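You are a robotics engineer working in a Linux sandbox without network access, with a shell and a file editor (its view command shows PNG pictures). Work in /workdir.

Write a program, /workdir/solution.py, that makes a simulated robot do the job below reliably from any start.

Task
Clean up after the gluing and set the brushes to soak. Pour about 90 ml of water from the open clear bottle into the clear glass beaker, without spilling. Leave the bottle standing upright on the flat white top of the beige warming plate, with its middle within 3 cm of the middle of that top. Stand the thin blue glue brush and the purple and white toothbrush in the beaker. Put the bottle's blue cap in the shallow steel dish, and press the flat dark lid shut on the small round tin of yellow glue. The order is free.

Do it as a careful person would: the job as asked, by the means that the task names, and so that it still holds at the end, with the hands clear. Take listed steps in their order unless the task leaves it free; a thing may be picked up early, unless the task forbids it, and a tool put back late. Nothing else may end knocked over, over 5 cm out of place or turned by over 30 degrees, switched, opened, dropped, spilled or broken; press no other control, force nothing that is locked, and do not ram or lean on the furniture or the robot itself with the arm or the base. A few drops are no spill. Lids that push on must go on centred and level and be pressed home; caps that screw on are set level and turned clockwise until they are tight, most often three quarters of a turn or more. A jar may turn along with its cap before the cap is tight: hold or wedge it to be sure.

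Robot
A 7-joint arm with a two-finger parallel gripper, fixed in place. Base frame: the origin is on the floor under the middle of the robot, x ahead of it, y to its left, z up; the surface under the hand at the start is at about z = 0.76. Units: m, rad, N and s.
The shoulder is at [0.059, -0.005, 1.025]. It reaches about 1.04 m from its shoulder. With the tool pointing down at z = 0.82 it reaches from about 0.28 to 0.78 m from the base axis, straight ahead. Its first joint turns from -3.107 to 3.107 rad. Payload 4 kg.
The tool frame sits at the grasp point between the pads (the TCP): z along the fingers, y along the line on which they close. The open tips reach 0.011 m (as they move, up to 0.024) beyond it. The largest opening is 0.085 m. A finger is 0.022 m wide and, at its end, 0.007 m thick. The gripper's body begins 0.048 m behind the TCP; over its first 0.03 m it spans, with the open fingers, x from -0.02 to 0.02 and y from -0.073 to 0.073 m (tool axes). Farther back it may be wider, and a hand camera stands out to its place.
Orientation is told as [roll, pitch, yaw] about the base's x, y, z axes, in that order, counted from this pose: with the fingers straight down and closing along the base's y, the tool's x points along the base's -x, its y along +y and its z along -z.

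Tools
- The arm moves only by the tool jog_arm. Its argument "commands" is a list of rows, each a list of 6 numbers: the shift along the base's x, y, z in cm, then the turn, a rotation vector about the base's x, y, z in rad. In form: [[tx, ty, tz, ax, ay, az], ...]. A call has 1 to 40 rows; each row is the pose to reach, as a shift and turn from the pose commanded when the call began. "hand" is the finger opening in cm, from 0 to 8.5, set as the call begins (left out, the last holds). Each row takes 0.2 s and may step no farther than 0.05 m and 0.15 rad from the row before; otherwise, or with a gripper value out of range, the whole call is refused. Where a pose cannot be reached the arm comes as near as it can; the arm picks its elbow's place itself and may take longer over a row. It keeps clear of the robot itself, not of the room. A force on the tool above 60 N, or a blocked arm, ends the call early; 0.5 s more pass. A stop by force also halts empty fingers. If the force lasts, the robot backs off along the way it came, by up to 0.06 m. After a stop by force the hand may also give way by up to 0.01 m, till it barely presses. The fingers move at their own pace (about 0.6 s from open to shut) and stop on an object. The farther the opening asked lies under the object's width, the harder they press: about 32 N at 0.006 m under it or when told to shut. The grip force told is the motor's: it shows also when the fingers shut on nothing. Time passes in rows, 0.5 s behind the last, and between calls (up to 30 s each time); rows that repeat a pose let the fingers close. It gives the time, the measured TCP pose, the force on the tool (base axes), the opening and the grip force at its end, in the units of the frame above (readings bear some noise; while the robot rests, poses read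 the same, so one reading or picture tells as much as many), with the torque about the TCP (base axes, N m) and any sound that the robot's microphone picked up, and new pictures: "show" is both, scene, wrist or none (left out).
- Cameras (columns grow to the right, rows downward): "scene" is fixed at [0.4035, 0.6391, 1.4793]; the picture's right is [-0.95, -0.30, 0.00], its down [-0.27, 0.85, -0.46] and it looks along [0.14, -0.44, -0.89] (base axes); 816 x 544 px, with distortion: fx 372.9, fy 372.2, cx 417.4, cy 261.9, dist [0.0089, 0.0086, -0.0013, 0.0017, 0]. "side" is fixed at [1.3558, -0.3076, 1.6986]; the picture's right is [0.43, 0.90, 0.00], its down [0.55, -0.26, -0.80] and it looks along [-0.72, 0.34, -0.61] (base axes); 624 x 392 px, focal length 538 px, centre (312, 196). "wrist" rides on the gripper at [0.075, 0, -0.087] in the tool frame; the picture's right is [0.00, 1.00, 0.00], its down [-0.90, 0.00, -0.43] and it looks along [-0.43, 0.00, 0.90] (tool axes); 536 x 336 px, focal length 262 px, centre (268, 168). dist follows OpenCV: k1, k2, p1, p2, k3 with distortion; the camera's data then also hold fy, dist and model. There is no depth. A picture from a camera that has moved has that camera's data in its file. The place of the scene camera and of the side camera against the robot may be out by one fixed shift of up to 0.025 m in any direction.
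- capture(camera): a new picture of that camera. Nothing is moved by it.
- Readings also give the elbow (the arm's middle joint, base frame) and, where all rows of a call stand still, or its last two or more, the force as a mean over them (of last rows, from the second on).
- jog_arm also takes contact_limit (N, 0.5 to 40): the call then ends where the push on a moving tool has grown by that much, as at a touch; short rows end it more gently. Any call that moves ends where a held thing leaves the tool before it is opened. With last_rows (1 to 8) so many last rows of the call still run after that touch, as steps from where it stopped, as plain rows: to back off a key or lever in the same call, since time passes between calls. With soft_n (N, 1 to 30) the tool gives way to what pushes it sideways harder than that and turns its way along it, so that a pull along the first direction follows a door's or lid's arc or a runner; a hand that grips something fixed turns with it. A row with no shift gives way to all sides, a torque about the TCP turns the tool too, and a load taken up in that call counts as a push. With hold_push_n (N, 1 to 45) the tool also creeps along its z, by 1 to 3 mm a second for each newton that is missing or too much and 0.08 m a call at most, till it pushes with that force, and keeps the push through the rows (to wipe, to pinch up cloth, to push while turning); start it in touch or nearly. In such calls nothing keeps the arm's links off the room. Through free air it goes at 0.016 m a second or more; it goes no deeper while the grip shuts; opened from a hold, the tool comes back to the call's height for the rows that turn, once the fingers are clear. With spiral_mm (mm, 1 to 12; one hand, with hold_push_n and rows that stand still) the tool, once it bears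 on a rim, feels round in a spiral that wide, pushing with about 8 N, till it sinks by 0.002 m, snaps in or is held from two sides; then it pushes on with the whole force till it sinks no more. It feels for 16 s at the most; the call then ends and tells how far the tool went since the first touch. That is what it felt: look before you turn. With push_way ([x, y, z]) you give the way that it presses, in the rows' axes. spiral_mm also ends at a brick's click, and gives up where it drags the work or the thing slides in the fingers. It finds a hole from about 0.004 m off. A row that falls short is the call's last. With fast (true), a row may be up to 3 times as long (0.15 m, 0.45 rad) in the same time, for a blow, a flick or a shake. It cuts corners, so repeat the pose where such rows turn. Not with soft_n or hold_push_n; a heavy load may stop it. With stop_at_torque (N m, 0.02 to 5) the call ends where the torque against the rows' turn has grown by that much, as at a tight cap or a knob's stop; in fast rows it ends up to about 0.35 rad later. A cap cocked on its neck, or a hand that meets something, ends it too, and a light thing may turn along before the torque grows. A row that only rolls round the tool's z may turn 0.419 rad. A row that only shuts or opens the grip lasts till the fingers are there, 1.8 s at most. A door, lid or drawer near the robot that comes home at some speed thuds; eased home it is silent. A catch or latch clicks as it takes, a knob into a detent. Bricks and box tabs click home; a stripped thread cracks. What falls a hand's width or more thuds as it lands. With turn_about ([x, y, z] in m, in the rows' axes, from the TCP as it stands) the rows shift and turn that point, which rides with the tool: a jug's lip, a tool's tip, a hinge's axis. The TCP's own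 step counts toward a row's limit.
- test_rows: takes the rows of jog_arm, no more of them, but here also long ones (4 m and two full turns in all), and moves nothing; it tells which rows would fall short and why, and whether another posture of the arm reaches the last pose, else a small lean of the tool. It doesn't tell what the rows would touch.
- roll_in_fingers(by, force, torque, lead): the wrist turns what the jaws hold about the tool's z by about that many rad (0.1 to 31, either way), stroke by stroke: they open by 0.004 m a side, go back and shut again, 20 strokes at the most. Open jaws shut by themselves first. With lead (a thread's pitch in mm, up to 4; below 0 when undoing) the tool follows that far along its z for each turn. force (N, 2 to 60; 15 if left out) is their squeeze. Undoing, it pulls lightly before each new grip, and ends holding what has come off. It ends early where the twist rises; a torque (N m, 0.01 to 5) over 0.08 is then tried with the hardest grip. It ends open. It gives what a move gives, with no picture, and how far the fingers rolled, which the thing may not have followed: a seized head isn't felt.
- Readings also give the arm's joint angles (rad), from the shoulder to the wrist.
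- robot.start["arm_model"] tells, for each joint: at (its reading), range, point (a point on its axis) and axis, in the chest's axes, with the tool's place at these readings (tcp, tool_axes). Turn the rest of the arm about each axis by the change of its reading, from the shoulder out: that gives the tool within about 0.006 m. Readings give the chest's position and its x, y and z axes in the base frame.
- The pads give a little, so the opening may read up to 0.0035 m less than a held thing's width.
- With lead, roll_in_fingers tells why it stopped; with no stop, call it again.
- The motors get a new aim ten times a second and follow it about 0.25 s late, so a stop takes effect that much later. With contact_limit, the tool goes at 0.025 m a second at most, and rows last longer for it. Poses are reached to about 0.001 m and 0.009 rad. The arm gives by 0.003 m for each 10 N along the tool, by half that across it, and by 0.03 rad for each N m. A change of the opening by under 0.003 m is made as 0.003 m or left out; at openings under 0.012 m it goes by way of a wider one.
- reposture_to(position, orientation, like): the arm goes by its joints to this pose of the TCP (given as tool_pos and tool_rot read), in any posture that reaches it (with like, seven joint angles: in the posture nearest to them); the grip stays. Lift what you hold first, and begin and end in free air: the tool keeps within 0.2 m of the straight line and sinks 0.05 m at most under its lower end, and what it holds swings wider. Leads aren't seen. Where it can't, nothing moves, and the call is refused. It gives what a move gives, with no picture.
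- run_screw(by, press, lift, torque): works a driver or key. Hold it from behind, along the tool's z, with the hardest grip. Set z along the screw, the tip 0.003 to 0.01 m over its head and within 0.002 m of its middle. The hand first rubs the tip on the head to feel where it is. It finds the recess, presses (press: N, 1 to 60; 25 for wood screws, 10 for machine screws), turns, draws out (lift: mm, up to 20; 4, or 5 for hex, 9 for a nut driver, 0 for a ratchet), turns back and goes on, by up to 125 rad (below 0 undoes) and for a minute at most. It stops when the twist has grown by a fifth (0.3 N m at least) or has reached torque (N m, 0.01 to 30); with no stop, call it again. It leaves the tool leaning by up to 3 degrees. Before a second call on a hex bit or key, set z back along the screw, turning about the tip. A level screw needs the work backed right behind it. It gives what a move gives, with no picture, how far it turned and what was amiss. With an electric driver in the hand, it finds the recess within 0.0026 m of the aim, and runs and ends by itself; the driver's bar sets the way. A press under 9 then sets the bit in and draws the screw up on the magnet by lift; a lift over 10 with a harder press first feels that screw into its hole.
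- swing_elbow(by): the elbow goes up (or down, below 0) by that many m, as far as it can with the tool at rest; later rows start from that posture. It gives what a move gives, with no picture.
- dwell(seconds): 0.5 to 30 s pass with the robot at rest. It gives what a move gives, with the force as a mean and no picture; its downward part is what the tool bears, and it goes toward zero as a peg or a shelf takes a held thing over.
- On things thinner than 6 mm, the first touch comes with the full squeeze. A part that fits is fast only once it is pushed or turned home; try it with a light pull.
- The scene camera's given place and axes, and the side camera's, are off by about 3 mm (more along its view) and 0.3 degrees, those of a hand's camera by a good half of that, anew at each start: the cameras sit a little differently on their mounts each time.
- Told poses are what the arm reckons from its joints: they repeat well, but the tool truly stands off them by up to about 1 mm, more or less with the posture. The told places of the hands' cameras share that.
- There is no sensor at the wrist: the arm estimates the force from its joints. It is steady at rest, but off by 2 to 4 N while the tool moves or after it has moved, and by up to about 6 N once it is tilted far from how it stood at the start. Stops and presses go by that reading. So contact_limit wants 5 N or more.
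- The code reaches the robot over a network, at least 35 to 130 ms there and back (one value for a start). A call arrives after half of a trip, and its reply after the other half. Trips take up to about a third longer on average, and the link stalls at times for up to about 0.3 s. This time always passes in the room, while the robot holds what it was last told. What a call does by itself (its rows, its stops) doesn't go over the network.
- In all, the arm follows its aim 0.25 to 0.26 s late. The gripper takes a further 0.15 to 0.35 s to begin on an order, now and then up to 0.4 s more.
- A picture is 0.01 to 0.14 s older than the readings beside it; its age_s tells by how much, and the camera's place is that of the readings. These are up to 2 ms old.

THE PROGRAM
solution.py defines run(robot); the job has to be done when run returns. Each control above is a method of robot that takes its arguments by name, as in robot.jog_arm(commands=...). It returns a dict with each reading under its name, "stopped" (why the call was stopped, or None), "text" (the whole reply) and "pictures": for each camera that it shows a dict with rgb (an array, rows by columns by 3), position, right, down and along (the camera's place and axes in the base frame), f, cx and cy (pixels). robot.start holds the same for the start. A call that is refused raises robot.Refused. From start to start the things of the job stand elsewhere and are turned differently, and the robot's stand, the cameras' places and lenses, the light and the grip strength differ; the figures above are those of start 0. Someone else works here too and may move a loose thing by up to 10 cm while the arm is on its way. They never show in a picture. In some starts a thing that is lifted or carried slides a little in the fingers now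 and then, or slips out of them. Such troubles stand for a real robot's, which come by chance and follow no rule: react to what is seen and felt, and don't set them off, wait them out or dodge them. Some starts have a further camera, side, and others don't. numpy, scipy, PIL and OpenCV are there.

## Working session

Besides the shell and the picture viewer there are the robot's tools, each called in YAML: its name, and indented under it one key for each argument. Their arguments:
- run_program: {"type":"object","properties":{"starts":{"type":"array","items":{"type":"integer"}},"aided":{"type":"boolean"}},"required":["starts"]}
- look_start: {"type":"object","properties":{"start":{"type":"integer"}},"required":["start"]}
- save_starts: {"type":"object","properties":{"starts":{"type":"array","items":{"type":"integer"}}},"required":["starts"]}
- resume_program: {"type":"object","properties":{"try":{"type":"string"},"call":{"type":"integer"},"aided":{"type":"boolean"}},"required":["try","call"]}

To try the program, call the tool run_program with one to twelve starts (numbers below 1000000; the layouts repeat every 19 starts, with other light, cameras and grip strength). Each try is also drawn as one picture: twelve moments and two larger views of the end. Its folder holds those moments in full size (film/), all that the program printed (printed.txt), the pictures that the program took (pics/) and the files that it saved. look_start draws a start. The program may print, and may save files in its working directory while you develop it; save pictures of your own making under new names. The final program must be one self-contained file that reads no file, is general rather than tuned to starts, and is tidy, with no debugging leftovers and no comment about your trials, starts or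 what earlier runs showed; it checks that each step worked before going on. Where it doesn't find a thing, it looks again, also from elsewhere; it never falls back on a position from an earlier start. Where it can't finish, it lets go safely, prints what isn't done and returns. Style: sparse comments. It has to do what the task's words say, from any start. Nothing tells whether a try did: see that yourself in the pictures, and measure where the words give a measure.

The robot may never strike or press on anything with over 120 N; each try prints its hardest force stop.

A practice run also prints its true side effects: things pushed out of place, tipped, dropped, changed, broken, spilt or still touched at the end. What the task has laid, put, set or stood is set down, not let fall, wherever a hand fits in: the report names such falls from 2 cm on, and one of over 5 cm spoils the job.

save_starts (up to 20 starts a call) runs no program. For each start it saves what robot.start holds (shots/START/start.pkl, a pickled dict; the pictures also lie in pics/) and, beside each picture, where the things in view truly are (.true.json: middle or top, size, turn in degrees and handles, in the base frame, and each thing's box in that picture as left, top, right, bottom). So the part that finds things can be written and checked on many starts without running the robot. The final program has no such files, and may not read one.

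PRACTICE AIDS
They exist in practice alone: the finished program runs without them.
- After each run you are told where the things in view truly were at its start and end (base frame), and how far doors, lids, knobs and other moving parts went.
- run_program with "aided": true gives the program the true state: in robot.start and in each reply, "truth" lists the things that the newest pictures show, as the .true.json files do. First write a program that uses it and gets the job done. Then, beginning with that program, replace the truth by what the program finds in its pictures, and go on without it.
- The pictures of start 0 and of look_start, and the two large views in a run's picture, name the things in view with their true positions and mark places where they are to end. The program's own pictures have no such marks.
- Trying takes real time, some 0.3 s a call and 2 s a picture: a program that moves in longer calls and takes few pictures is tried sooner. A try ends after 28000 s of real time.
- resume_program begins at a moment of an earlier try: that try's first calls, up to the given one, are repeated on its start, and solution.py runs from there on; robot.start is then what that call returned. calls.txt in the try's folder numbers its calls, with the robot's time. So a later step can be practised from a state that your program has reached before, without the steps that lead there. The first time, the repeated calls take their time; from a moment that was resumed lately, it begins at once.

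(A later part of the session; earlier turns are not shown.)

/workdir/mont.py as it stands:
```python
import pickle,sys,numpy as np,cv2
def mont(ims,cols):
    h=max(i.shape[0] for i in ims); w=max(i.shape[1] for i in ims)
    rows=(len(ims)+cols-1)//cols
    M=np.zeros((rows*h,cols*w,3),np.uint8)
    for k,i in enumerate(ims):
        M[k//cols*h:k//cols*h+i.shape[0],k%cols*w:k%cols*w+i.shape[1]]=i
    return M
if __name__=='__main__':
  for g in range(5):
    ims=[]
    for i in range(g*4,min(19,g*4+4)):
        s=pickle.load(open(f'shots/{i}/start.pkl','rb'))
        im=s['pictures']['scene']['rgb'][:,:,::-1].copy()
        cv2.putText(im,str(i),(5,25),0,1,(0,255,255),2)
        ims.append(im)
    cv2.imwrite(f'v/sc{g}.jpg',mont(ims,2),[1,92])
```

resume_program:
  try: "039_start77008"
  call: 298
  aided: true

```text
start 77008: the program crashed; ended at 682 s after 91 calls; force stops 1, the hardest at 79 N; side effects: toothbrush is still touched; picture: runs/043_start77008/film.png
truly, at the start (base frame, m): rinse bottle middle [0.506, 0.276, 0.828], turned -27.0 degrees; lab beaker middle [0.381, 0.263, 0.807], turned -7.0 degrees; warming plate top [0.647, -0.08, 0.834], turned -90.0 degrees; glue brush middle [0.627, 0.471, 0.766], turned 89.0 degrees; toothbrush middle [0.44, 0.49, 0.765], turned 0.0 degrees; cap middle [0.58, 0.47, 0.773], turned -90.0 degrees; screw dish middle [0.421, 0.395, 0.774], turned -166.0 degrees; tin of ultraviolet glue middle [0.86, 0.18, 0.77], turned 72.0 degrees; cell charger plug middle [0.368, 0.15, 0.865], turned 90.0 degrees; warming plate plug middle [0.368, -0.05, 0.865], turned 90.0 degrees; cell charger cord middle [0.453, 0.131, 0.775]; warming plate cord middle [0.458, -0.069, 0.774]
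truly, at the end (base frame, m): rinse bottle middle [0.649, -0.079, 0.902], turned -125.0 degrees; lab beaker middle [0.38, 0.276, 0.813], turned 3.0 degrees; warming plate top [0.647, -0.08, 0.834], turned -90.0 degrees; glue brush middle [0.378, 0.271, 0.833], turned 143.0 degrees; toothbrush middle [0.362, 0.3, 0.845], turned -48.0 degrees; cap middle [0.421, 0.393, 0.782], turned 144.0 degrees; screw dish middle [0.421, 0.395, 0.774], turned -166.0 degrees; tin of ultraviolet glue middle [0.866, 0.181, 0.77], turned 71.0 degrees; cell charger plug middle [0.368, 0.15, 0.865], turned 90.0 degrees; cell charger cord middle [0.453, 0.131, 0.775]; black wiping cloth middle [0.495, 0.602, 0.772], its own corners [[0.433, 0.63, 0.764], [0.444, 0.579, 0.782], [0.538, 0.569, 0.791], [0.56, 0.593, 0.76]], 36% lying open; alcohol dish middle [0.71, 0.43, 0.844], slid to -0.0 (shut 0.0, open 0.007); tool pot middle [0.705, 0.238, 0.809], turned -90.0 degrees; cell charger middle [0.647, 0.12, 0.774], turned 90.0 degrees; alcohol dispenser middle [0.71, 0.43, 0.797], turned -90.0 degrees; warming plate plug middle [0.368, -0.05, 0.865], turned 90.0 degrees
truly, parts that move: cell charger key slides from 0 (shut) to 2 (open) mm: -0 at the start, -0 to -0 on the way, -0 at the end; ultraviolet box lid turns from 0 (shut) to 100 (open) degrees: -0 at the start, -0 to -0 on the way, -0 at the end; alcohol dish slides from 0 (shut) to 7 (open) mm: -0 at the start, -0 to -0 on the way, -0 at the end; screen cleaner spray trigger turns from 0 (shut) to 20 (open) degrees: -0 at the start, -0 to -0 on the way, -0 at the end; warming plate dial turns from -90 (shut) to 90 (open) degrees: -90 at the start, -90 to -90 on the way, -90 at the end; warming plate key slides from 0 (shut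) to 2 (open) mm: -0 at the start, -0 to -0 on the way, -0 at the end; ultraviolet lamp box key slides from 0 (shut) to 2 (open) mm: -0 at the start, -0 to -0 on the way, -0 at the end
Traceback (most recent call last):
  File "solution.py", line 2025, in run
    job.step_to(p); out.append((job.look().shot,job.mount,xy)); job.retreat(); cost=cost+np.maximum(1.2-np.abs(wrap(head-head[i])),0)
    ~~~~~~~~~~~^^^
  File "solution.py", line 1207, in step_to
    self.go(*poses, **options)
    ~~~~~~~^^^^^^^^^^^^^^^^^^^
  File "solution.py", line 913, in go
    raise Failed("the arm was stopped on its way")
<run_path>.Failed: the arm was stopped on its way
```

resume_program:
  try: "039_start77007"
  call: 262
  aided: true

```text
start 77007: the program ran to its end; ended at 640 s after 93 calls; force stops 0; side effects: none; picture: runs/044_start77007/film.png
truly, at the start (base frame, m): rinse bottle middle [0.366, 0.1, 0.828], turned -100.0 degrees; lab beaker middle [0.312, 0.324, 0.807], turned 52.0 degrees; warming plate top [0.547, -0.03, 0.834], turned -90.0 degrees; glue brush middle [0.318, 0.451, 0.766], turned 47.0 degrees; toothbrush middle [0.334, 0.576, 0.765], turned -8.0 degrees; cap middle [0.48, 0.52, 0.773], turned -90.0 degrees; screw dish middle [0.435, 0.4, 0.774], turned -90.0 degrees; tin of ultraviolet glue middle [0.768, 0.264, 0.77], turned -113.0 degrees; cell charger plug middle [0.268, 0.2, 0.865], turned 90.0 degrees; warming plate plug middle [0.268, 0.0, 0.865], turned 90.0 degrees; cell charger cord middle [0.353, 0.182, 0.775]; glue tin lid middle [0.5, 0.29, 0.764], turned -90.0 degrees; cell charger middle [0.547, 0.17, 0.774], turned 90.0 degrees; tool pot middle [0.605, 0.288, 0.809], turned -90.0 degrees; cell charger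 key middle [0.598, 0.203, 0.786], slid to -0.0 (shut 0.0, open 0.002)
truly, at the end (base frame, m): rinse bottle middle [0.548, -0.029, 0.902], turned -180.0 degrees; lab beaker middle [0.312, 0.323, 0.807], turned 52.0 degrees; warming plate top [0.547, -0.03, 0.834], turned -90.0 degrees; glue brush middle [0.304, 0.317, 0.826], turned -16.0 degrees; toothbrush middle [0.295, 0.336, 0.848], turned -16.0 degrees; cap middle [0.435, 0.399, 0.782], turned 30.0 degrees; screw dish middle [0.435, 0.4, 0.774], turned -90.0 degrees; tin of ultraviolet glue middle [0.77, 0.26, 0.77], turned -114.0 degrees; cell charger plug middle [0.268, 0.2, 0.865], turned 90.0 degrees; cell charger cord middle [0.353, 0.182, 0.775]; alcohol dish middle [0.61, 0.48, 0.844], slid to -0.0 (shut 0.0, open 0.007); black wiping cloth middle [0.395, 0.653, 0.772], its own corners [[0.333, 0.68, 0.764], [0.344, 0.629, 0.782], [0.438, 0.619, 0.791], [0.46, 0.643, 0.76]], 36% lying open; tool pot middle [0.605, 0.288, 0.809], turned -90.0 degrees; warming plate plug middle [0.268, 0.0, 0.865], turned 90.0 degrees; alcohol dispenser middle [0.61, 0.48, 0.797], turned -90.0 degrees; cell charger middle [0.547, 0.17, 0.774], turned 90.0 degrees
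truly, parts that move: cell charger key slides from 0 (shut) to 2 (open) mm: -0 at the start, -0 to -0 on the way, -0 at the end; ultraviolet box lid turns from 0 (shut) to 100 (open) degrees: -0 at the start, -0 to -0 on the way, -0 at the end; screen cleaner spray trigger turns from 0 (shut) to 20 (open) degrees: -0 at the start, -0 to -0 on the way, -0 at the end; alcohol dish slides from 0 (shut) to 7 (open) mm: -0 at the start, -0 to -0 on the way, -0 at the end; warming plate dial turns from -90 (shut) to 90 (open) degrees: -90 at the start, -90 to -90 on the way, -90 at the end; warming plate key slides from 0 (shut) to 2 (open) mm: -0 at the start, -0 to -0 on the way, -0 at the end; ultraviolet lamp box key slides from 0 (shut) to 2 (open) mm: -0 at the start, -0 to -0 on the way, -0 at the end
```

resume_program:
  try: "039_start77006"
  call: 286
  aided: true

```text
start 77006: the program ran to its end; ended at 682 s after 93 calls; force stops 0; side effects: none; picture: runs/045_start77006/film.png
truly, at the start (base frame, m): rinse bottle middle [0.295, -0.006, 0.828], turned 54.0 degrees; lab beaker middle [0.291, 0.249, 0.807], turned 52.0 degrees; warming plate top [0.547, -0.13, 0.834], turned -90.0 degrees; glue brush middle [0.735, 0.204, 0.766], turned -135.0 degrees; toothbrush middle [0.34, 0.44, 0.765], turned 0.0 degrees; cap middle [0.48, 0.42, 0.773], turned -90.0 degrees; screw dish middle [0.435, 0.3, 0.774], turned -90.0 degrees; tin of ultraviolet glue middle [0.699, 0.434, 0.77], turned -140.0 degrees; warming plate plug middle [0.268, -0.1, 0.865], turned 90.0 degrees; cell charger plug middle [0.268, 0.1, 0.865], turned 90.0 degrees; warming plate cord middle [0.358, -0.119, 0.774]; ultraviolet lamp box plug middle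 [0.268, -0.37, 0.865], turned 90.0 degrees; warming plate middle [0.547, -0.13, 0.797], turned 90.0 degrees; cell charger cord middle [0.353, 0.082, 0.775]; warming plate dial middle [0.62, -0.108, 0.791], turned to -90.0 degrees (shut -90.0, open 90.0)
truly, at the end (base frame, m): rinse bottle middle [0.549, -0.13, 0.902], turned -96.0 degrees; lab beaker middle [0.291, 0.249, 0.807], turned 52.0 degrees; warming plate top [0.547, -0.13, 0.834], turned -90.0 degrees; glue brush middle [0.284, 0.252, 0.824], turned -49.0 degrees; toothbrush middle [0.284, 0.273, 0.848], turned -49.0 degrees; cap middle [0.435, 0.298, 0.782], turned 60.0 degrees; screw dish middle [0.435, 0.3, 0.774], turned -90.0 degrees; tin of ultraviolet glue middle [0.701, 0.437, 0.77], turned -142.0 degrees; cell charger plug middle [0.268, 0.1, 0.865], turned 90.0 degrees; cell charger cord middle [0.353, 0.082, 0.775]; alcohol dish middle [0.61, 0.38, 0.844], slid to -0.0 (shut 0.0, open 0.007); tool pot middle [0.605, 0.188, 0.809], turned -90.0 degrees; cell charger middle [0.547, 0.07, 0.774], turned 90.0 degrees; alcohol dispenser middle [0.61, 0.38, 0.797], turned -90.0 degrees; cell charger key middle [0.598, 0.103, 0.786], slid to -0.0 (shut 0.0, open 0.002); warming plate plug middle [0.268, -0.1, 0.865], turned 90.0 degrees
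truly, parts that move: warming plate dial turns from -90 (shut) to 90 (open) degrees: -90 at the start, -90 to -90 on the way, -90 at the end; alcohol dish slides from 0 (shut) to 7 (open) mm: -0 at the start, -0 to -0 on the way, -0 at the end; cell charger key slides from 0 (shut) to 2 (open) mm: -0 at the start, -0 to -0 on the way, -0 at the end; ultraviolet box lid turns from 0 (shut) to 100 (open) degrees: -0 at the start, -0 to -0 on the way, -0 at the end; screen cleaner spray trigger turns from 0 (shut) to 20 (open) degrees: -0 at the start, -0 to -0 on the way, -0 at the end; ultraviolet lamp box key slides from 0 (shut) to 2 (open) mm: -0 at the start, -0 to -0 on the way, -0 at the end; warming plate key slides from 0 (shut) to 2 (open) mm: -0 at the start, -0 to -0 on the way, -0 at the end
```

resume_program:
  try: "039_start77005"
  call: 307
  aided: true

```text
start 77005: the program ran to its end; ended at 781 s after 93 calls; force stops 0; side effects: none; picture: runs/046_start77005/film.png
truly, at the start (base frame, m): rinse bottle middle [0.438, 0.184, 0.828], turned 114.0 degrees; lab beaker middle [0.318, 0.5, 0.807], turned -176.0 degrees; warming plate top [0.597, -0.13, 0.834], turned -90.0 degrees; glue brush middle [0.58, 0.321, 0.766], turned -84.0 degrees; toothbrush middle [0.39, 0.44, 0.765], turned 0.0 degrees; cap middle [0.53, 0.42, 0.773], turned -90.0 degrees; screw dish middle [0.486, 0.314, 0.774], turned 96.0 degrees; tin of ultraviolet glue middle [0.756, 0.129, 0.77], turned 133.0 degrees; cell charger plug middle [0.318, 0.1, 0.865], turned 90.0 degrees
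truly, at the end (base frame, m): rinse bottle middle [0.599, -0.129, 0.902], turned 41.0 degrees; lab beaker middle [0.318, 0.5, 0.807], turned -176.0 degrees; warming plate top [0.597, -0.13, 0.834], turned -90.0 degrees; glue brush middle [0.325, 0.503, 0.824], turned 168.0 degrees; toothbrush middle [0.293, 0.506, 0.846], turned -26.0 degrees; cap middle [0.486, 0.314, 0.782], turned -15.0 degrees; screw dish middle [0.486, 0.314, 0.774], turned 96.0 degrees; tin of ultraviolet glue middle [0.761, 0.133, 0.77], turned 135.0 degrees; black wiping cloth middle [0.445, 0.552, 0.772], its own corners [[0.383, 0.58, 0.764], [0.394, 0.529, 0.782], [0.488, 0.519, 0.791], [0.51, 0.543, 0.76]], 36% lying open; alcohol dish middle [0.66, 0.38, 0.844], slid to -0.0 (shut 0.0, open 0.007); cell charger plug middle [0.318, 0.1, 0.865], turned 90.0 degrees; alcohol dispenser middle [0.66, 0.38, 0.797], turned -90.0 degrees; teal screwdriver middle [0.449, 0.755, 0.768], turned 13.0 degrees; blue back cover middle [0.635, 0.601, 0.761], turned 178.0 degrees
truly, parts that move: cell charger key slides from 0 (shut) to 2 (open) mm: -0 at the start, -0 to -0 on the way, -0 at the end; warming plate key slides from 0 (shut) to 2 (open) mm: -0 at the start, -0 to -0 on the way, -0 at the end; warming plate dial turns from -90 (shut) to 90 (open) degrees: -90 at the start, -90 to -90 on the way, -90 at the end; ultraviolet box lid turns from 0 (shut) to 100 (open) degrees: -0 at the start, -0 to -0 on the way, -0 at the end; ultraviolet lamp box key slides from 0 (shut) to 2 (open) mm: -0 at the start, -0 to -0 on the way, -0 at the end; alcohol dish slides from 0 (shut) to 7 (open) mm: -0 at the start, -0 to -0 on the way, -0 at the end; screen cleaner spray trigger turns from 0 (shut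) to 20 (open) degrees: -0 at the start, -0 to -0 on the way, -0 at the end
```

resume_program:
  try: "039_start77004"
  call: 280
  aided: true

```text
start 77004: the program ran to its end; ended at 667 s after 93 calls; force stops 0; side effects: none; picture: runs/047_start77004/film.png
truly, at the start (base frame, m): rinse bottle middle [0.267, 0.22, 0.828], turned -4.0 degrees; lab beaker middle [0.223, 0.407, 0.807], turned -60.0 degrees; warming plate top [0.497, -0.08, 0.834], turned -90.0 degrees; glue brush middle [0.716, 0.301, 0.766], turned 149.0 degrees; toothbrush middle [0.29, 0.49, 0.765], turned 0.0 degrees; cap middle [0.43, 0.47, 0.773], turned -90.0 degrees; screw dish middle [0.417, 0.373, 0.774], turned -97.0 degrees; tin of ultraviolet glue middle [0.769, 0.401, 0.77], turned -52.0 degrees; cell charger plug middle [0.218, 0.15, 0.865], turned 90.0 degrees; cell charger cord middle [0.303, 0.132, 0.775]; warming plate plug middle [0.218, -0.05, 0.865], turned 90.0 degrees
truly, at the end (base frame, m): rinse bottle middle [0.498, -0.079, 0.902], turned -139.0 degrees; lab beaker middle [0.223, 0.407, 0.807], turned -62.0 degrees; warming plate top [0.497, -0.08, 0.834], turned -90.0 degrees; glue brush middle [0.213, 0.4, 0.826], turned -22.0 degrees; toothbrush middle [0.214, 0.387, 0.848], turned 48.0 degrees; cap middle [0.416, 0.372, 0.782], turned -45.0 degrees; screw dish middle [0.417, 0.373, 0.774], turned -97.0 degrees; tin of ultraviolet glue middle [0.772, 0.398, 0.77], turned -52.0 degrees; cell charger plug middle [0.218, 0.15, 0.865], turned 90.0 degrees; alcohol dish middle [0.56, 0.43, 0.844], slid to -0.0 (shut 0.0, open 0.007); black wiping cloth middle [0.345, 0.602, 0.772], its own corners [[0.283, 0.63, 0.764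], [0.294, 0.579, 0.782], [0.388, 0.569, 0.791], [0.41, 0.593, 0.76]], 36% lying open; alcohol dispenser middle [0.56, 0.43, 0.797], turned -90.0 degrees; cell charger cord middle [0.303, 0.132, 0.775]; tool pot middle [0.555, 0.238, 0.809], turned -90.0 degrees
truly, parts that move: alcohol dish slides from 0 (shut) to 7 (open) mm: -0 at the start, -0 to -0 on the way, -0 at the end; cell charger key slides from 0 (shut) to 2 (open) mm: -0 at the start, -0 to -0 on the way, -0 at the end; warming plate dial turns from -90 (shut) to 90 (open) degrees: -90 at the start, -90 to -90 on the way, -90 at the end; ultraviolet box lid turns from 0 (shut) to 100 (open) degrees: -0 at the start, -0 to -0 on the way, -0 at the end; screen cleaner spray trigger turns from 0 (shut) to 20 (open) degrees: -0 at the start, -0 to -0 on the way, -0 at the end; ultraviolet lamp box key slides from 0 (shut) to 2 (open) mm: -0 at the start, -0 to -0 on the way, -0 at the end; warming plate key slides from 0 (shut) to 2 (open) mm: -0 at the start, -0 to -0 on the way, -0 at the end
```

resume_program:
  try: "039_start77003"
  call: 284
  aided: true

```text
start 77003: the program ran to its end; ended at 708 s after 93 calls; force stops 0; side effects: none; picture: runs/048_start77003/film.png
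truly, at the start (base frame, m): rinse bottle middle [0.333, 0.265, 0.828], turned 54.0 degrees; lab beaker middle [0.249, 0.466, 0.807], turned 63.0 degrees; warming plate top [0.497, -0.03, 0.834], turned -90.0 degrees; glue brush middle [0.498, 0.446, 0.766], turned -98.0 degrees; toothbrush middle [0.29, 0.54, 0.765], turned 0.0 degrees; cap middle [0.43, 0.52, 0.773], turned -90.0 degrees; screw dish middle [0.397, 0.411, 0.774], turned -4.0 degrees; tin of ultraviolet glue middle [0.747, 0.441, 0.77], turned -9.0 degrees; warming plate plug middle [0.218, 0.0, 0.865], turned 90.0 degrees; cell charger plug middle [0.218, 0.2, 0.865], turned 90.0 degrees; warming plate middle [0.497, -0.03, 0.797], turned 90.0 degrees; warming plate cord middle [0.308, -0.019, 0.774]; cell charger cord middle [0.303, 0.182, 0.775]; cell charger middle [0.497, 0.17, 0.774], turned 90.0 degrees; warming plate dial middle [0.57, -0.008, 0.791], turned to -90.0 degrees (shut -90.0, open 90.0); cell charger key middle [0.548, 0.203, 0.786], slid to -0.0 (shut 0.0, open 0.002)
truly, at the end (base frame, m): rinse bottle middle [0.504, -0.025, 0.902], turned -29.0 degrees; lab beaker middle [0.249, 0.466, 0.807], turned 63.0 degrees; warming plate top [0.497, -0.03, 0.834], turned -90.0 degrees; glue brush middle [0.255, 0.461, 0.825], turned 165.0 degrees; toothbrush middle [0.274, 0.472, 0.848], turned 168.0 degrees; cap middle [0.398, 0.411, 0.782], turned -60.0 degrees; screw dish middle [0.397, 0.411, 0.774], turned -4.0 degrees; tin of ultraviolet glue middle [0.75, 0.437, 0.77], turned -9.0 degrees; alcohol dish middle [0.56, 0.48, 0.844], slid to -0.0 (shut 0.0, open 0.007); cell charger plug middle [0.218, 0.2, 0.865], turned 90.0 degrees; alcohol dispenser middle [0.56, 0.48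, 0.797], turned -90.0 degrees; black wiping cloth middle [0.345, 0.652, 0.772], its own corners [[0.283, 0.68, 0.764], [0.294, 0.629, 0.782], [0.388, 0.619, 0.791], [0.41, 0.643, 0.76]], 36% lying open; tool pot middle [0.555, 0.288, 0.809], turned -90.0 degrees; cell charger cord middle [0.303, 0.182, 0.775]; cell charger key middle [0.548, 0.203, 0.786], slid to -0.0 (shut 0.0, open 0.002); cell charger middle [0.497, 0.17, 0.774], turned 90.0 degrees
truly, parts that move: warming plate dial turns from -90 (shut) to 90 (open) degrees: -90 at the start, -90 to -90 on the way, -90 at the end; cell charger key slides from 0 (shut) to 2 (open) mm: -0 at the start, -0 to -0 on the way, -0 at the end; alcohol dish slides from 0 (shut) to 7 (open) mm: -0 at the start, -0 to -0 on the way, -0 at the end; ultraviolet box lid turns from 0 (shut) to 100 (open) degrees: -0 at the start, -0 to -0 on the way, -0 at the end; screen cleaner spray trigger turns from 0 (shut) to 20 (open) degrees: -0 at the start, -0 to -0 on the way, -0 at the end; warming plate key slides from 0 (shut) to 2 (open) mm: -0 at the start, -0 to -0 on the way, -0 at the end; ultraviolet lamp box key slides from 0 (shut) to 2 (open) mm: -0 at the start, -0 to -0 on the way, -0 at the end
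```

resume_program:
  try: "039_start77002"
  call: 285
  aided: true

```text
start 77002: the program ran to its end; ended at 691 s after 93 calls; force stops 0; side effects: none; picture: runs/049_start77002/film.png
truly, at the start (base frame, m): rinse bottle middle [0.345, -0.004, 0.828], turned -102.0 degrees; lab beaker middle [0.273, 0.325, 0.807], turned 81.0 degrees; warming plate top [0.547, -0.33, 0.834], turned -90.0 degrees; glue brush middle [0.53, 0.121, 0.766], turned -84.0 degrees; toothbrush middle [0.34, 0.24, 0.765], turned 0.0 degrees; cap middle [0.48, 0.22, 0.773], turned -90.0 degrees; screw dish middle [0.348, 0.146, 0.774], turned 92.0 degrees; tin of ultraviolet glue middle [0.796, 0.219, 0.77], turned 62.0 degrees; cell charger plug middle [0.268, -0.1, 0.865], turned 90.0 degrees; cell charger cord middle [0.353, -0.118, 0.775]; glue tin lid middle [0.5, -0.01, 0.764], turned -90.0 degrees; cell charger middle [0.547, -0.13, 0.774], turned 90.0 degrees; tool pot middle [0.605, -0.012, 0.809], turned -90.0 degrees; warming plate plug middle [0.268, -0.3, 0.865], turned 90.0 degrees; cell charger key middle [0.598, -0.097, 0.786], slid to -0.0 (shut 0.0, open 0.002); alcohol dish middle [0.61, 0.18, 0.844], slid to -0.0 (shut 0.0, open 0.007)
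truly, at the end (base frame, m): rinse bottle middle [0.549, -0.332, 0.902], turned -96.0 degrees; lab beaker middle [0.273, 0.325, 0.807], turned 81.0 degrees; warming plate top [0.547, -0.33, 0.834], turned -90.0 degrees; glue brush middle [0.283, 0.34, 0.828], turned -61.0 degrees; toothbrush middle [0.255, 0.34, 0.849], turned -5.0 degrees; cap middle [0.347, 0.146, 0.782], turned -75.0 degrees; screw dish middle [0.348, 0.146, 0.774], turned 92.0 degrees; tin of ultraviolet glue middle [0.798, 0.215, 0.77], turned 62.0 degrees; black wiping cloth middle [0.395, 0.353, 0.772], its own corners [[0.333, 0.38, 0.764], [0.344, 0.329, 0.782], [0.438, 0.319, 0.791], [0.46, 0.343, 0.76]], 36% lying open; teal screwdriver middle [0.399, 0.555, 0.768], turned 13.0 degrees; alcohol dish middle [0.61, 0.18, 0.844], slid to -0.0 (shut 0.0, open 0.007); blue back cover middle [0.585, 0.401, 0.761], turned 178.0 degrees; alcohol dispenser middle [0.61, 0.18, 0.797], turned -90.0 degrees; yellow screwdriver middle [0.492, 0.559, 0.769], turned -164.0 degrees
truly, parts that move: cell charger key slides from 0 (shut) to 2 (open) mm: -0 at the start, -0 to -0 on the way, -0 at the end; alcohol dish slides from 0 (shut) to 7 (open) mm: -0 at the start, -0 to -0 on the way, -0 at the end; warming plate dial turns from -90 (shut) to 90 (open) degrees: -90 at the start, -90 to -90 on the way, -90 at the end; ultraviolet box lid turns from 0 (shut) to 100 (open) degrees: -0 at the start, -0 to -0 on the way, -0 at the end; flex cable end turns from -100 (shut) to 100 (open) degrees: -0 at the start, -0 to -0 on the way, -0 at the end; screen cleaner spray trigger turns from 0 (shut) to 20 (open) degrees: -0 at the start, -0 to -0 on the way, -0 at the end; warming plate key slides from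 0 (shut) to 2 (open) mm: -0 at the start, -0 to -0 on the way, -0 at the end; ultraviolet lamp box key slides from 0 (shut) to 2 (open) mm: -0 at the start, -0 to -0 on the way, -0 at the end
```

```bash
cd /workdir && cp bak/solution_039.py solution.py && cmp solution.py bak/solution_039.py && echo restored; for d in runs/04[1-9]_start770*; do echo -n "$d: "; if [ -f $d/close.pkl ]; then python t99.py $d; cp v/s.jpg v/m_$(basename $d).jpg; else echo "no close.pkl"; ls $d/pics | tail -n 4; fi; done; cat /tmp/dry1.txt | awk '{print $2}' | sort | uniq -c; grep -n "POLE\|soaking\|standing" src/*.py | head -40
```

```text
restored
runs/041_start77010: no close.pkl
389_wrist.json
389_wrist.png
392_wrist.json
392_wrist.png
runs/042_start77009: [89.0, 103.0, 102.0, 102.0, 104.5, 100.5] 102.0
runs/043_start77008: no close.pkl
424_wrist.json
424_wrist.png
429_wrist.json
429_wrist.png
runs/044_start77007: [85.5, 108.0, 112.0, 109.0, 130.5, 106.5] 108.5
runs/045_start77006: [84.5, 94.0, 88.0, 95.0, 91.0, 90.0] 90.5
runs/046_start77005: [101.5, 91.0, 96.0, 96.0, 101.0, 94.5] 96.0
runs/047_start77004: [85.0, 88.0, 131.5, 95.5, 96.5, 89.5] 92.5
runs/048_start77003: [101.0, 112.5, 109.0, 112.5, 98.5, 89.0] 105.0
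runs/049_start77002: [91.5, 102.0, 98.5, 99.0, 98.5, 93.5] 98.5
     60 ok
src/a_head.py:16:POLE = np.array([-0.035, 0.158])
src/b_kin.py:117:        pole = norm(centres[..., :2] - POLE).min(1) - 0.11
src/d_find.py:154:def find_standing(views, xy, kind):
src/h_job.py:14:        self.poured, self.left, self.shut, self.standing = 0.0, None, False, {}
src/h_job.py:104:        if self.standing:
src/h_job.py:390:        """Ways of standing a stick in the beaker, bristles down."""
src/h_job.py:392:        head, slant, aside = grid(HEADS, [0.05, 0.2, 0.35], [-0.015, 0.015] if self.standing else [0.0])
src/h_job.py:399:        for other in self.standing.values():
src/h_job.py:404:        hover, away = raised(down, 0.115 + 0.035 * len(self.standing)), backed(down, 0.04)
src/h_job.py:430:        score, points = find_standing(views, xy, STICK[name])
src/h_job.py:431:        self.standing.pop(name, None)
src/h_job.py:433:            self.standing[name] = points - np.r_[xy, 0]
src/h_job.py:435:        return name in self.standing
src/h_job.py:437:    def soaking(self, name):
src/i_run.py:11:            steps[f"stand the {name} in the beaker"] = partial(self.soak, name), partial(self.soaking, name)
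```

```bash
cd /workdir && cat src/f_bench.py
```

```text
# ---------------------------------------------------------------- knowing the bench

Spot = namedtuple("Spot", "xy angle lift", defaults=[0.0, 0.0])
BENCH = (0.12, -0.75), (1.02, 0.8)
HEADS = np.arange(24) * np.pi / 12
OPEN = 0.085
RISES = [0.0, 0.05, 0.11]


def cell_for(name):
    return 0.003 if name in STICK else 0.0015


def body_balls(name):
    """Balls that cover a thing, in its own frame."""
    if name in STICK:
        return np.array([(x, 0, 0, 0.007) for x in np.arange(0.005, STICK[name].length, 0.012)])
    radius, height = ROUND[name][:2]
    if name != "bottle":
        return np.c_[circle(radius - height / 2, height / 2, 10), np.full(10, height / 2)]
    walls = np.concatenate([circle(radius - 0.012, h, 8) for h in (0.012, 0.045, 0.08)])
    return np.r_[np.c_[walls, np.full(24, 0.012)], [[0, 0, 0.12, 0.02]]]


def with_load(balls, name, held):
    body = body_balls(name)
    return np.r_[balls, np.c_[placed(held, body[:, :3]), body[:, 3]]]


def place_at(name, spot):
    return at_height(spot.xy, spot.lift + (0.006 if name in STICK else 0.0)), about_z(spot.angle)


class Bench(Arm):
    """Keeps track of where the things are."""

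    def __init__(self, robot):
        super().__init__(robot)
        self.spots, self.stale, self.trail, self.ground = {}, set(), [], []
        self.load = self.held = self.plate = self.view = None
        self.mount, self.sighted = np.zeros(3), False

    def look(self):
        return View(self.robot.capture(camera="wrist")["pictures"]["wrist"], self.measured(), self.gap, self.mount)

    def look_past_load(self):
        self.view = self.look()
        return self.view.without(placed(self.pose, self.load_corners())) if self.load else self.view

    def load_corners(self):
        balls = with_load(np.zeros((0, 4)), self.load, self.held)
        return (balls[:, None, :3] + 1.1 * balls[:, None, 3:] * np.r_[np.eye(3), -np.eye(3)]).reshape(-1, 3)

    def place_of(self, name):
        return place_at(name, self.spots[name])

    def note(self, name, spot):
        self.spots[name] = spot
        self.stale.discard(name)
        if name in STICK:
            steps = np.linspace(0.005, STICK[name].length - 0.005, 14)
            parts = [(spot.xy + s * heading(spot.angle)[:2], 0.008, 0.016) for s in steps]
        elif name == "bottle":
            parts = [(spot.xy, 0.036, 0.1), (spot.xy, 0.021, 0.137)]
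        elif name == "dispenser":
            corners = spot.xy + 0.028 * heading(spot.angle + np.arange(1, 8, 2) * np.pi / 4)[:, :2]
            parts = [(spot.xy, 0.03, 0.076), (spot.xy, 0.025, 0.093)] + [(xy, 0.011, 0.076) for xy in corners]
        else:
            parts = [(spot.xy, *ROUND[name][:2])]
        self.room.cylinders[name] = [(xy, radius, top + spot.lift) for xy, radius, top in parts]
        if name != "bottle":
            self.ground += [xy + circle(radius, 0.0, 8)[:, :2] for xy, radius, _ in parts]

    def known(self, name):
        return name in self.spots and name not in self.stale

    def lying(self, name):
        """True if the thing is known to be on the bench itself."""
        return self.known(name) and not self.spots[name].lift

    def outlying(self, points):
        """How far the points lie outside the part of the bench where the things of the job were found."""
        sides = ConvexHull(np.concatenate(self.ground)).equations
        return (points[..., :2] @ sides[:, :2].T + sides[:, 2]).max(-1)

    def best_round(self, name, views, patch, lift):
        """Place and score of a round thing: clear of the others but not far off, and rather where it was before."""
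        kind, places = ROUND[name], patch.places()
        others = [other for other in ROUND if other not in (name, self.load) and not lift
                  and (self.lying(other) or other == "bottle" and self.known(other))]
        score = plain = round_score(views, patch, kind, lift)
        if others and len(views) < 3:
            for other in others:
                radius, height = ROUND[other][:2]
                outline = placed(self.place_of(other), np.r_[circle(radius, 0.0), circle(radius, height)])
                views = [view.without(outline) for view in views]
            score = round_score(views, patch, kind, lift)
        if others:
            apart = np.min([norm(places - self.spots[other].xy) - ROUND[other].radius for other in others], 0)
            score = score * (apart > 0.6 * kind.radius) * np.interp(apart, [0.3, 0.5], [1.0, 0.7])
        near = patch.peak(plain * (norm(places - self.spots[name].xy) < 0.012)) if name in self.spots else (None, -1)
        return near if near[1] > 0.65 * score.max() else patch.peak(score)

    def detect(self, name, views, patch, margin=0.0, lift=0.0):
        """Notes the thing if the views show it in the patch."""
        if name in STICK:
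            score, xy, angle = find_stick(views, patch, STICK[name], self.spots.get(name, Spot(None)).angle)
            least = 0.28
        else:
            (xy, score), angle, least = self.best_round(name, views, patch, lift), 0.0, ROUND[name].least
        if score > least + margin:
            self.note(name, Spot(xy, angle, lift))
        else:
            self.stale.add(name)
        return score > least + margin

    def confirm(self, name):
        """Takes one look at the place where the thing should be, and around it."""
        xy, angle, lift = self.spots[name]
        views = [self.look_past_load()]
        if name in STICK:
            return self.detect(name, views, Patch.around(xy + STICK[name].handle / 2 * heading(angle)[:2], 0.17, 0.002), 0.05)
        return self.detect(name, views, Patch.around(xy, ROUND[name].radius + 0.13, 0.001), 0.05, lift)

    def scan_poses(self, turned=0.0):
        arcs = [(0.41, 0.15, np.linspace(1.27, -1.13, 7)), (0.53, CAMERA_TILT, np.linspace(-0.87, 1.5, 8)),
                (0.7, CAMERA_TILT, np.linspace(0.8, -0.5, 5))]
        for distance, lean, heads in arcs:
            for head in heads + turned:
                frame = hand_frame(head, lean)
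                yield at_height(self.kin.shoulder, 0.43) + distance * heading(head) - frame @ CAMERA_AT, frame

    def scan(self, poses):
        if self.load == "bottle":
            raise Failed("the bottle has to be set down for a look round")
        views = []
        for pose in poses:
            if self.reposture(pose, self.kin.posture(pose, np.zeros(1))[0]):
                views.append(self.look_past_load())
        if not views:
            raise Failed("the arm can't get a view of the bench")
        return views

    def scan_near(self, xy):
        poses = list(self.scan_poses())
        return self.scan([poses[i] for i in sorted(np.argsort([norm(p[:2] - xy) for p, _ in poses])[:6])])

    def seek(self, name, views):
        """Notes the thing wherever it is on the bench. A stick is first sought near the other things: pens look alike."""
        areas, known = [BENCH], [spot.xy for spot in self.spots.values()]
        if name in STICK and known:
            areas.insert(0, np.clip([np.min(known, 0) - 0.3, np.max(known, 0) + 0.3], *BENCH))
        return any(self.detect(name, views, Patch(*area, cell_for(name))) for area in areas)

    def survey(self):
        views, names = [], [*ROUND, *STICK]
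        for turned in (0.0, 0.17):
            views += self.scan(self.scan_poses(turned))
            self.mount = mount_error(views)
            views = [View(*view.shot, self.mount) for view in views]
            for name in names:
                if name not in self.spots:
                    self.seek(name, views)
            score, angle, xy = find_plate(views, Patch(*BENCH, 0.003))
            self.plate = xy if score > PLATE_LEAST else None
            if self.plate is not None and set(names) <= {"pot", "dispenser", *self.spots}:
                break
        if "dispenser" in self.spots:
            self.note("dispenser", self.spots["dispenser"]._replace(angle=angle))
        loose = [part[:2] for parts in self.room.cylinders.values() for part in parts]
        patch = Patch(*BENCH, 0.0025)
        self.room.furnish(patch, fixtures(views, patch, loose, xy[0] - 0.15))

    def search(self, name):
        """Looks for a thing that isn't where it was: near by first, then all over the bench."""
        if name in self.spots:
            xy = self.spots[name].xy
            if self.detect(name, self.scan_near(xy), Patch.around(xy, 0.27, cell_for(name))):
                return
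        if not self.seek(name, self.scan(self.scan_poses(0.08))):
            raise Failed(f"the {name} is nowhere to be seen")

    def need(self, *names):
        for name in names:
            if not self.known(name):
                self.search(name)

    def inspect(self, point):
        """Two views from above, a little to either side."""
        head, lean = grid(HEADS, [0.15, 0.3, CAMERA_TILT, 0.6])
        poses = [self.overhead(sighting(hand_frame(head, lean), point, 0.32, side, 0.15)) for side in (-0.2, 0.2)]
        away = norm(poses[0][0] + apply(poses[0][1], CAMERA_AT) - point - 0.3 * UP)
        cost = 2 * away + 0.05 * np.abs(wrap(head - bearing(point)))
        _, (_, second) = self.set_out([Leg(pose, hand_balls(OPEN)) for pose in poses], cost)
        views = [self.look()]
        self.go(second)
        return views + [self.look()]

    def revisit(self, name, height):
        """Two views of a vessel, wherever it stands by now."""
        for _ in range(3):
            self.need(name)
            xy = self.spots[name].xy
            views = self.inspect(at_height(xy, height))
            if not self.detect(name, views, Patch.around(xy, 0.07, 0.0015)) or norm(self.spots[name].xy - xy) > 0.012:
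                self.search(name)
            if norm(self.spots[name].xy - xy) < 0.012:
                return views
        raise Failed(f"the {name} doesn't stay where it was seen")

    def step_to(self, *poses, **options):
        self.trail += [self.pose, *poses[:-1]]
        self.go(*poses, **options)

    def retreat(self):
        while self.trail:
            self.go(self.trail[-1], step=0.025 if self.load == "bottle" else 0.035)
            self.trail.pop()

    def carry_low(self, legs, cost):
        """Sets out on a low way, over the free bench where it can, in place of the first leg. Goes up if there is none."""
        scores = np.full(len(cost), IMPOSSIBLE)
        for index, _, _, score in self.ways(legs, cost):
            scores[index] = score
        swing = norm(turn_of(legs[1].pose[1] @ self.pose[1].T))
        index, ahead, aside, rise = grid(np.flatnonzero((scores > scores.max() - 0.3) & (swing < 3.0)), [0.0, 0.35],
                                         np.arange(-4, 5) * 0.045, RISES)
        wide, legs = legs[0].balls + [0, 0, 0, 0.01], [leg._replace(pose=take(leg.pose, index)) for leg in legs[1:]]
        across = (legs[0].pose[0] - self.pose[0]) * [1, 1, 0]
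        second = self.pose[0] + across + aside[:, None] * heading(bearing(across) + np.pi / 2) + rise[:, None] * UP
        first = second - (1 - ahead[:, None]) * across
        cost = 4 * rise - scores[index]
        for a, b in (self.pose[0], first), (first, second), (second, legs[0].pose[0]):
            beneath = np.linspace(a, b, 12, axis=1)[:, :, None] * [1, 1, 0] + TABLE * UP
            low, tall = ((self.room.clearance(beneath + height * UP, 0.03) < 0).mean(1) for height in (0.01, 0.07))
            cost = cost + norm(b - a) * (0.7 + 2 * low + 6 * tall)
        detour = [Leg((first, self.pose[1]), wide), Leg((second, legs[0].pose[1]), wide)]
        for choice, poses, _, _ in self.ways(detour + legs, cost, from_here=True):
            for pose in poses[:2]:
                self.step_to(pose, step=0.025)
            return index[choice], poses[1:]
        return self.retreat()

    def approach(self, name, plan, looks=1):
        """Moves the first legs of a plan, with a look at the thing after each. Returns the choice and the other legs."""
        blind = []
        for _ in range(4):
            self.need(name)
            planned, shift = self.place_of(name), (np.zeros(3), np.eye(3))
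            legs, cost, *leads_on = plan()
            cost = cost + sum(norm(turn_of(legs[1].pose[1] @ frame.T)) < 0.4 for frame in blind)
            low = self.carry_low(legs, cost) if self.trail else None
            index, poses = low or self.set_out(legs, cost, *leads_on, steady=self.load == "bottle")
            for pose in poses[1:looks + 1]:
                self.step_to(compose(shift, pose))
                if not self.confirm(name):
                    blind.append(pose[1])
                    break
                seen = self.place_of(name)
                shift = compose(seen, inverse(planned))
                clear = min(self.room.hand_clearance(compose(shift, p), *leg[1:]) for p, leg in zip(poses[1:], legs[1:]))
                if norm(seen[0] - planned[0]) > 0.012 or norm(turn_of(shift[1])) > 0.12 or clear < -0.002:
                    break
            else:
                return index, [compose(shift, pose) for pose in poses[looks + 1:]]
            self.retreat()
        self.stale.add(name)
        raise Failed(f"the {name} doesn't stay where it was seen")
```

```bash
cd /workdir && python -c "
import cv2,numpy as np
ims=[cv2.imread(f'v/m_{n}.jpg') for n in ('044_start77007','048_start77003','042_start77009')]
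cv2.imwrite('v/s.jpg',np.vstack(ims),[1,92])"; sed -n 1,215p src/h_job.py
```

```text
# ---------------------------------------------------------------- the job

WANTED_ML, LEAST_ML_PER_RAD = 90.0, 260.0
BOTTLE_GRIP, BOTTLE_LEAN, LOOK_TILT = 0.068, 0.96, 0.5
TWISTS = [-0.75, -0.4, 0.0, 0.4, 0.75]
DISH_FLOOR, TIN_RIM, LID_SEAT, SKIRT = 0.008, 0.02, 0.013, 0.0305


class Job(Hand):
    def __init__(self, robot):
        super().__init__(robot)
        self.poured, self.left, self.shut, self.standing = 0.0, None, False, {}

    # ---- water

    def pourings(self, held, head, side, twist):
        """Legs from a look past the bottle at the beaker to the steepest tilt over it, `twist` aside of the hand's heading."""
        xy, balls = self.spots["beaker"].xy, with_load(hand_balls(0.07), "bottle", held)
        over = [compose(bottle_over(xy, head + twist, tilt), inverse(spun(held, twist)))
                for tilt in np.linspace(LOOK_TILT, TILTS[-1], 8)]
        view = sighting(hand_frame(head, BOTTLE_LEAN - LOOK_TILT), at_height(xy, 0.02), 0.28, 0.62 * side)
        return [Leg(pose, balls) for pose in (self.overhead(view), view, raised(view, 0.04), over[0])
                ] + [Leg(pose, balls, ["beaker"]) for pose in over[1:]]

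    def pick_bottle(self, to_pour):
        pours = [np.linspace(-2.1, 2.1, 9), [-1, 1], TWISTS] if to_pour else [[0.0]] * 3
        head, nod, swing, side, twist = grid(HEADS, NODS, *pours)
        held = compose(inverse((BOTTLE_GRIP * UP, hand_frame(0.0, BOTTLE_LEAN))), (np.zeros(3), np.eye(3)))
        empty, full = hand_balls(OPEN), with_load(hand_balls(0.07), "bottle", held)

        def plan():
            xy, _, lift = self.spots["bottle"]
            grasp = np.tile(at_height(xy, lift + BOTTLE_GRIP), (len(head), 1)), hand_frame(head, BOTTLE_LEAN)
            far, near, lifted = backed(grasp, 0.1), backed(grasp, 0.05), raised(backed(grasp, 0.018), 0.04)
            legs = [Leg(near, empty), Leg(grasp, empty), Leg(lifted, hand_balls(0.07)),
                    Leg(self.overhead(nodded(lifted, nod)), full)]
            legs += self.pourings(held, head + swing, side, twist) if to_pour else []
            legs = [Leg(self.overhead(nodded(far, 0.45)), empty), Leg(far, empty)
                    ] + [leg._replace(skip=[*leg.skip, "bottle"]) for leg in legs]
            return legs, 0.03 * np.abs(swing) + 0.1 * nod + 0.15 * np.abs(twist)

        self.grip(OPEN)
        _, (grasp, lifted, above, *_) = self.approach("bottle", plan, looks=2)
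        self.close_on("bottle", grasp)
        self.trail = [above]
        self.go(lifted, step=0.01)
        self.retreat()
        self.refit(self.look())

    def check_seat(self):
        """A bottle that has slid far in the fingers would swing round when tilted: it has to be taken anew."""
        mouth = placed(self.held, LIP[2] * UP)
        if not self.sighted or norm(mouth - (LIP[2] - BOTTLE_GRIP) * UP @ hand_frame(0.0, BOTTLE_LEAN)) > 0.014:
            raise Failed("the bottle has slid in the fingers")

    def tilted(self, head, tilt):
        """The tool pose for the bottle as it is held now, raised where the hand would come near the rim."""
        pose = self.carrying(bottle_over(self.spots["beaker"].xy, head, tilt))
        return raised(pose, np.clip(0.007 - self.room.hand_clearance(pose, hand_balls(self.gap)), 0, 0.03))

    def tilt(self, head, start, end, pace):
        if end > start:
            self.check_seat()
        self.go(*[self.tilted(head, tilt) for tilt in np.linspace(start, end, int(abs(end - start) / pace) + 2)[1:]])

    def watch(self):
        """A view that shows the bottle in the fingers and the beaker in its place."""
        view = self.look()
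        self.refit(view)
        outline = np.r_[circle(0.021, 0.136), circle(0.036, 0.09), circle(0.036, 0.0)]
        if not rim_seen(view.without(placed(self.carried(), outline)), self.spots["beaker"].xy):
            self.stale.add("beaker")
            raise Failed("the beaker has left its place")
        return view

    def flowing(self):
        first = self.look()
        self.robot.dwell(seconds=1)
        return stirring(first, self.watch(), placed(self.carried(), LIP)) > 10

    def pour_some(self, head):
        """Tilts till the water runs, then on by a little less than the bottle's shape says is wanted."""
        now = tilt_for(self.left + 25) if self.left else 1.0
        try:
            self.tilt(head, LOOK_TILT, now, 0.07)
            self.watch()
            while not self.left and now < TILTS[-1]:
                before, now = now, tilt_for(volume_at(now) - 15)
                self.tilt(head, before, now, 0.025)
                if self.flowing():
                    self.left = volume_at(now) + 7
            had, amount = self.left or VOLUMES[-1], np.interp(WANTED_ML - self.poured, [5, 30, 90], [2, 25, 63])
            end = min(tilt_for(had - amount), tilt_for(had) + amount / LEAST_ML_PER_RAD)
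            self.tilt(head, now, end, 0.006)
            self.left = volume_at(end)
            self.poured += had - self.left
            self.robot.dwell(seconds=4)
        finally:
            self.tilt(head, np.arccos(self.carried()[1][2, 2]), LOOK_TILT, 0.07)

    def pour(self):
        if self.standing:
            raise Failed("a brush stands in the way")
        self.need("bottle", "beaker")
        self.pick_bottle(to_pour=True)
        self.check_seat()
        head, side, twist = grid(HEADS, [-1, 1], TWISTS)
        index, (rise, *_) = self.approach("beaker", lambda: (self.pourings(self.held, head, side, twist), 0.15 * np.abs(twist)))
        beside, before, least, self.held = self.pose, self.view, self.poured, spun(self.held, twist[index])
        self.refit(before)
        for _ in range(5):
            self.step_to(rise, self.tilted(head[index] + twist[index], LOOK_TILT), step=0.025)
            self.pour_some(head[index] + twist[index])
            self.go(rise, beside, step=0.025)
            del self.trail[-2:]
            self.robot.dwell(seconds=1)
            held, expected = self.held, self.poured
            self.poured = gauge(before, self.watch(), self.spots["beaker"].xy, least)
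            if self.held is not held:
                self.left += max(expected - self.poured, 0)
            if self.poured > WANTED_ML - 5 or self.left < VOLUMES[-1] + 0.1:
                break
            self.left = self.left if self.poured > 10 else None
        self.retreat()
        if not self.enough_poured():
            raise Failed("too little water has come out")

    def enough_poured(self):
        return self.poured > WANTED_ML - 12

    def park_bottle(self):
        if self.plate is None:
            raise Failed("the warming plate is nowhere to be seen")
        if not self.load:
            self.pick_bottle(to_pour=False)
        self.set_down(Spot(self.plate, lift=PLATE_HEIGHT))

    def bottle_parked(self):
        if self.load or self.plate is None or self.lying("bottle"):
            return False
        views = self.inspect(at_height(self.plate, 0.12))
        score, _, xy = find_plate(views, Patch.around(self.plate, 0.2, 0.003))
        self.plate = xy if score > PLATE_LEAST else self.plate
        seen = self.detect("bottle", views, Patch.around(self.plate, 0.14, 0.0015), 0.1, PLATE_HEIGHT)
        return seen and norm(self.spots["bottle"].xy - self.plate) < 0.022

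    # ---- cap and lid

    def nudge(self, xy, axis):
        """Tips the cap flat from its side."""
        way, side, lean = grid([axis, axis + np.pi], [-np.pi / 2, np.pi / 2], [0.0, 0.2, 0.4, 0.6])
        place, frame = pinch(xy, way + side, lean, 0.0, 0.034)
        first, last = ((place + ahead * heading(way), frame) for ahead in (-0.033, 0.01))
        crowded = self.room.clearance(at_height(xy, 0.02) + 0.037 * heading(way)[:, None], 0.025, ["cap"]) < 0
        legs = [Leg(pose, hand_balls(0.0), ["cap"]) for pose in (self.overhead(first), raised(first, 0.05), first, last)]
        _, (_, hover, *push) = self.set_out(legs, lean + crowded)
        self.spots["cap"] = Spot(xy)
        self.stale.add("cap")
        self.grip(0.0)
        self.step_to(hover)
        self.attempt(*push, step=0.005, contact_limit=9)
        self.go(raised(self.pose, 0.05))
        self.retreat()
        self.grip(OPEN)

    def retrieve_cap(self):
        """Looks for the lost cap, which may have rolled off and lie on its side."""
        kind = ROUND["cap"]
        try:
            self.search("cap")
            xy = self.spots["cap"].xy
        except Failed:
            xy = find_rolled(self.scan(self.scan_poses()), Patch(*BENCH, 0.003), kind)[2]
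        views, near = self.inspect(at_height(xy, 0.03)), Patch.around(xy, 0.07, 0.0015)
        score, axis, xy = find_rolled(views, near, kind)
        if score > max(0.6, round_score(views, near, kind).max()):
            self.nudge(xy, axis)

    def stow_cap(self):
        if not self.known("cap"):
            self.retrieve_cap()
        self.need("cap", "dish")
        down = self.fetch("cap", 0.009, "dish", DISH_FLOOR, 0.24)
        self.step_to(raised(down, 0.05))
        self.touch_down(down)
        self.release(Spot(self.spots["dish"].xy, lift=DISH_FLOOR))
        self.retreat()

    def cap_stowed(self):
        if self.lying("cap"):
            return False
        views = self.revisit("dish", 0.02)
        return self.detect("cap", views, Patch.around(self.spots["dish"].xy, 0.055, 0.0015), lift=DISH_FLOOR)

    def locate_lid(self):
        """The pose of the lid, which may have come to rest on something; None if its print isn't seen."""
        views = self.scan_near(self.spots["lid"].xy) if "lid" in self.spots else self.scan(self.scan_poses())
        score, middle = find_lid(views, Patch(*BENCH, 0.003))
        if score > 0.12:
            views += self.inspect(middle)
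            score, middle = find_lid(views, Patch.around(middle[:2], 0.04, 0.003))
        return fit_disc(views, middle, ROUND["lid"]) if score > 0.2 else None

    def lay_flat(self, place):
        """Takes the lid off what it leans on and lays it on the bench."""
        self.note("lid", Spot(place[0][:2]))
        self.stale.add("lid")
        head, lean = grid(HEADS, [0.0, 0.2, 0.4, 0.6])
        grips = raised(pinch((0, 0), head, lean, width_of("lid"), -0.001), -TABLE)
        grasps = compose(place, grips)
        hover = backed(grasps, 0.06)
        legs = [Leg(pose, hand_balls(OPEN), ["lid"]) for pose in (self.overhead(hover), hover, backed(grasps, 0.01))]
        self.grip(OPEN)
```

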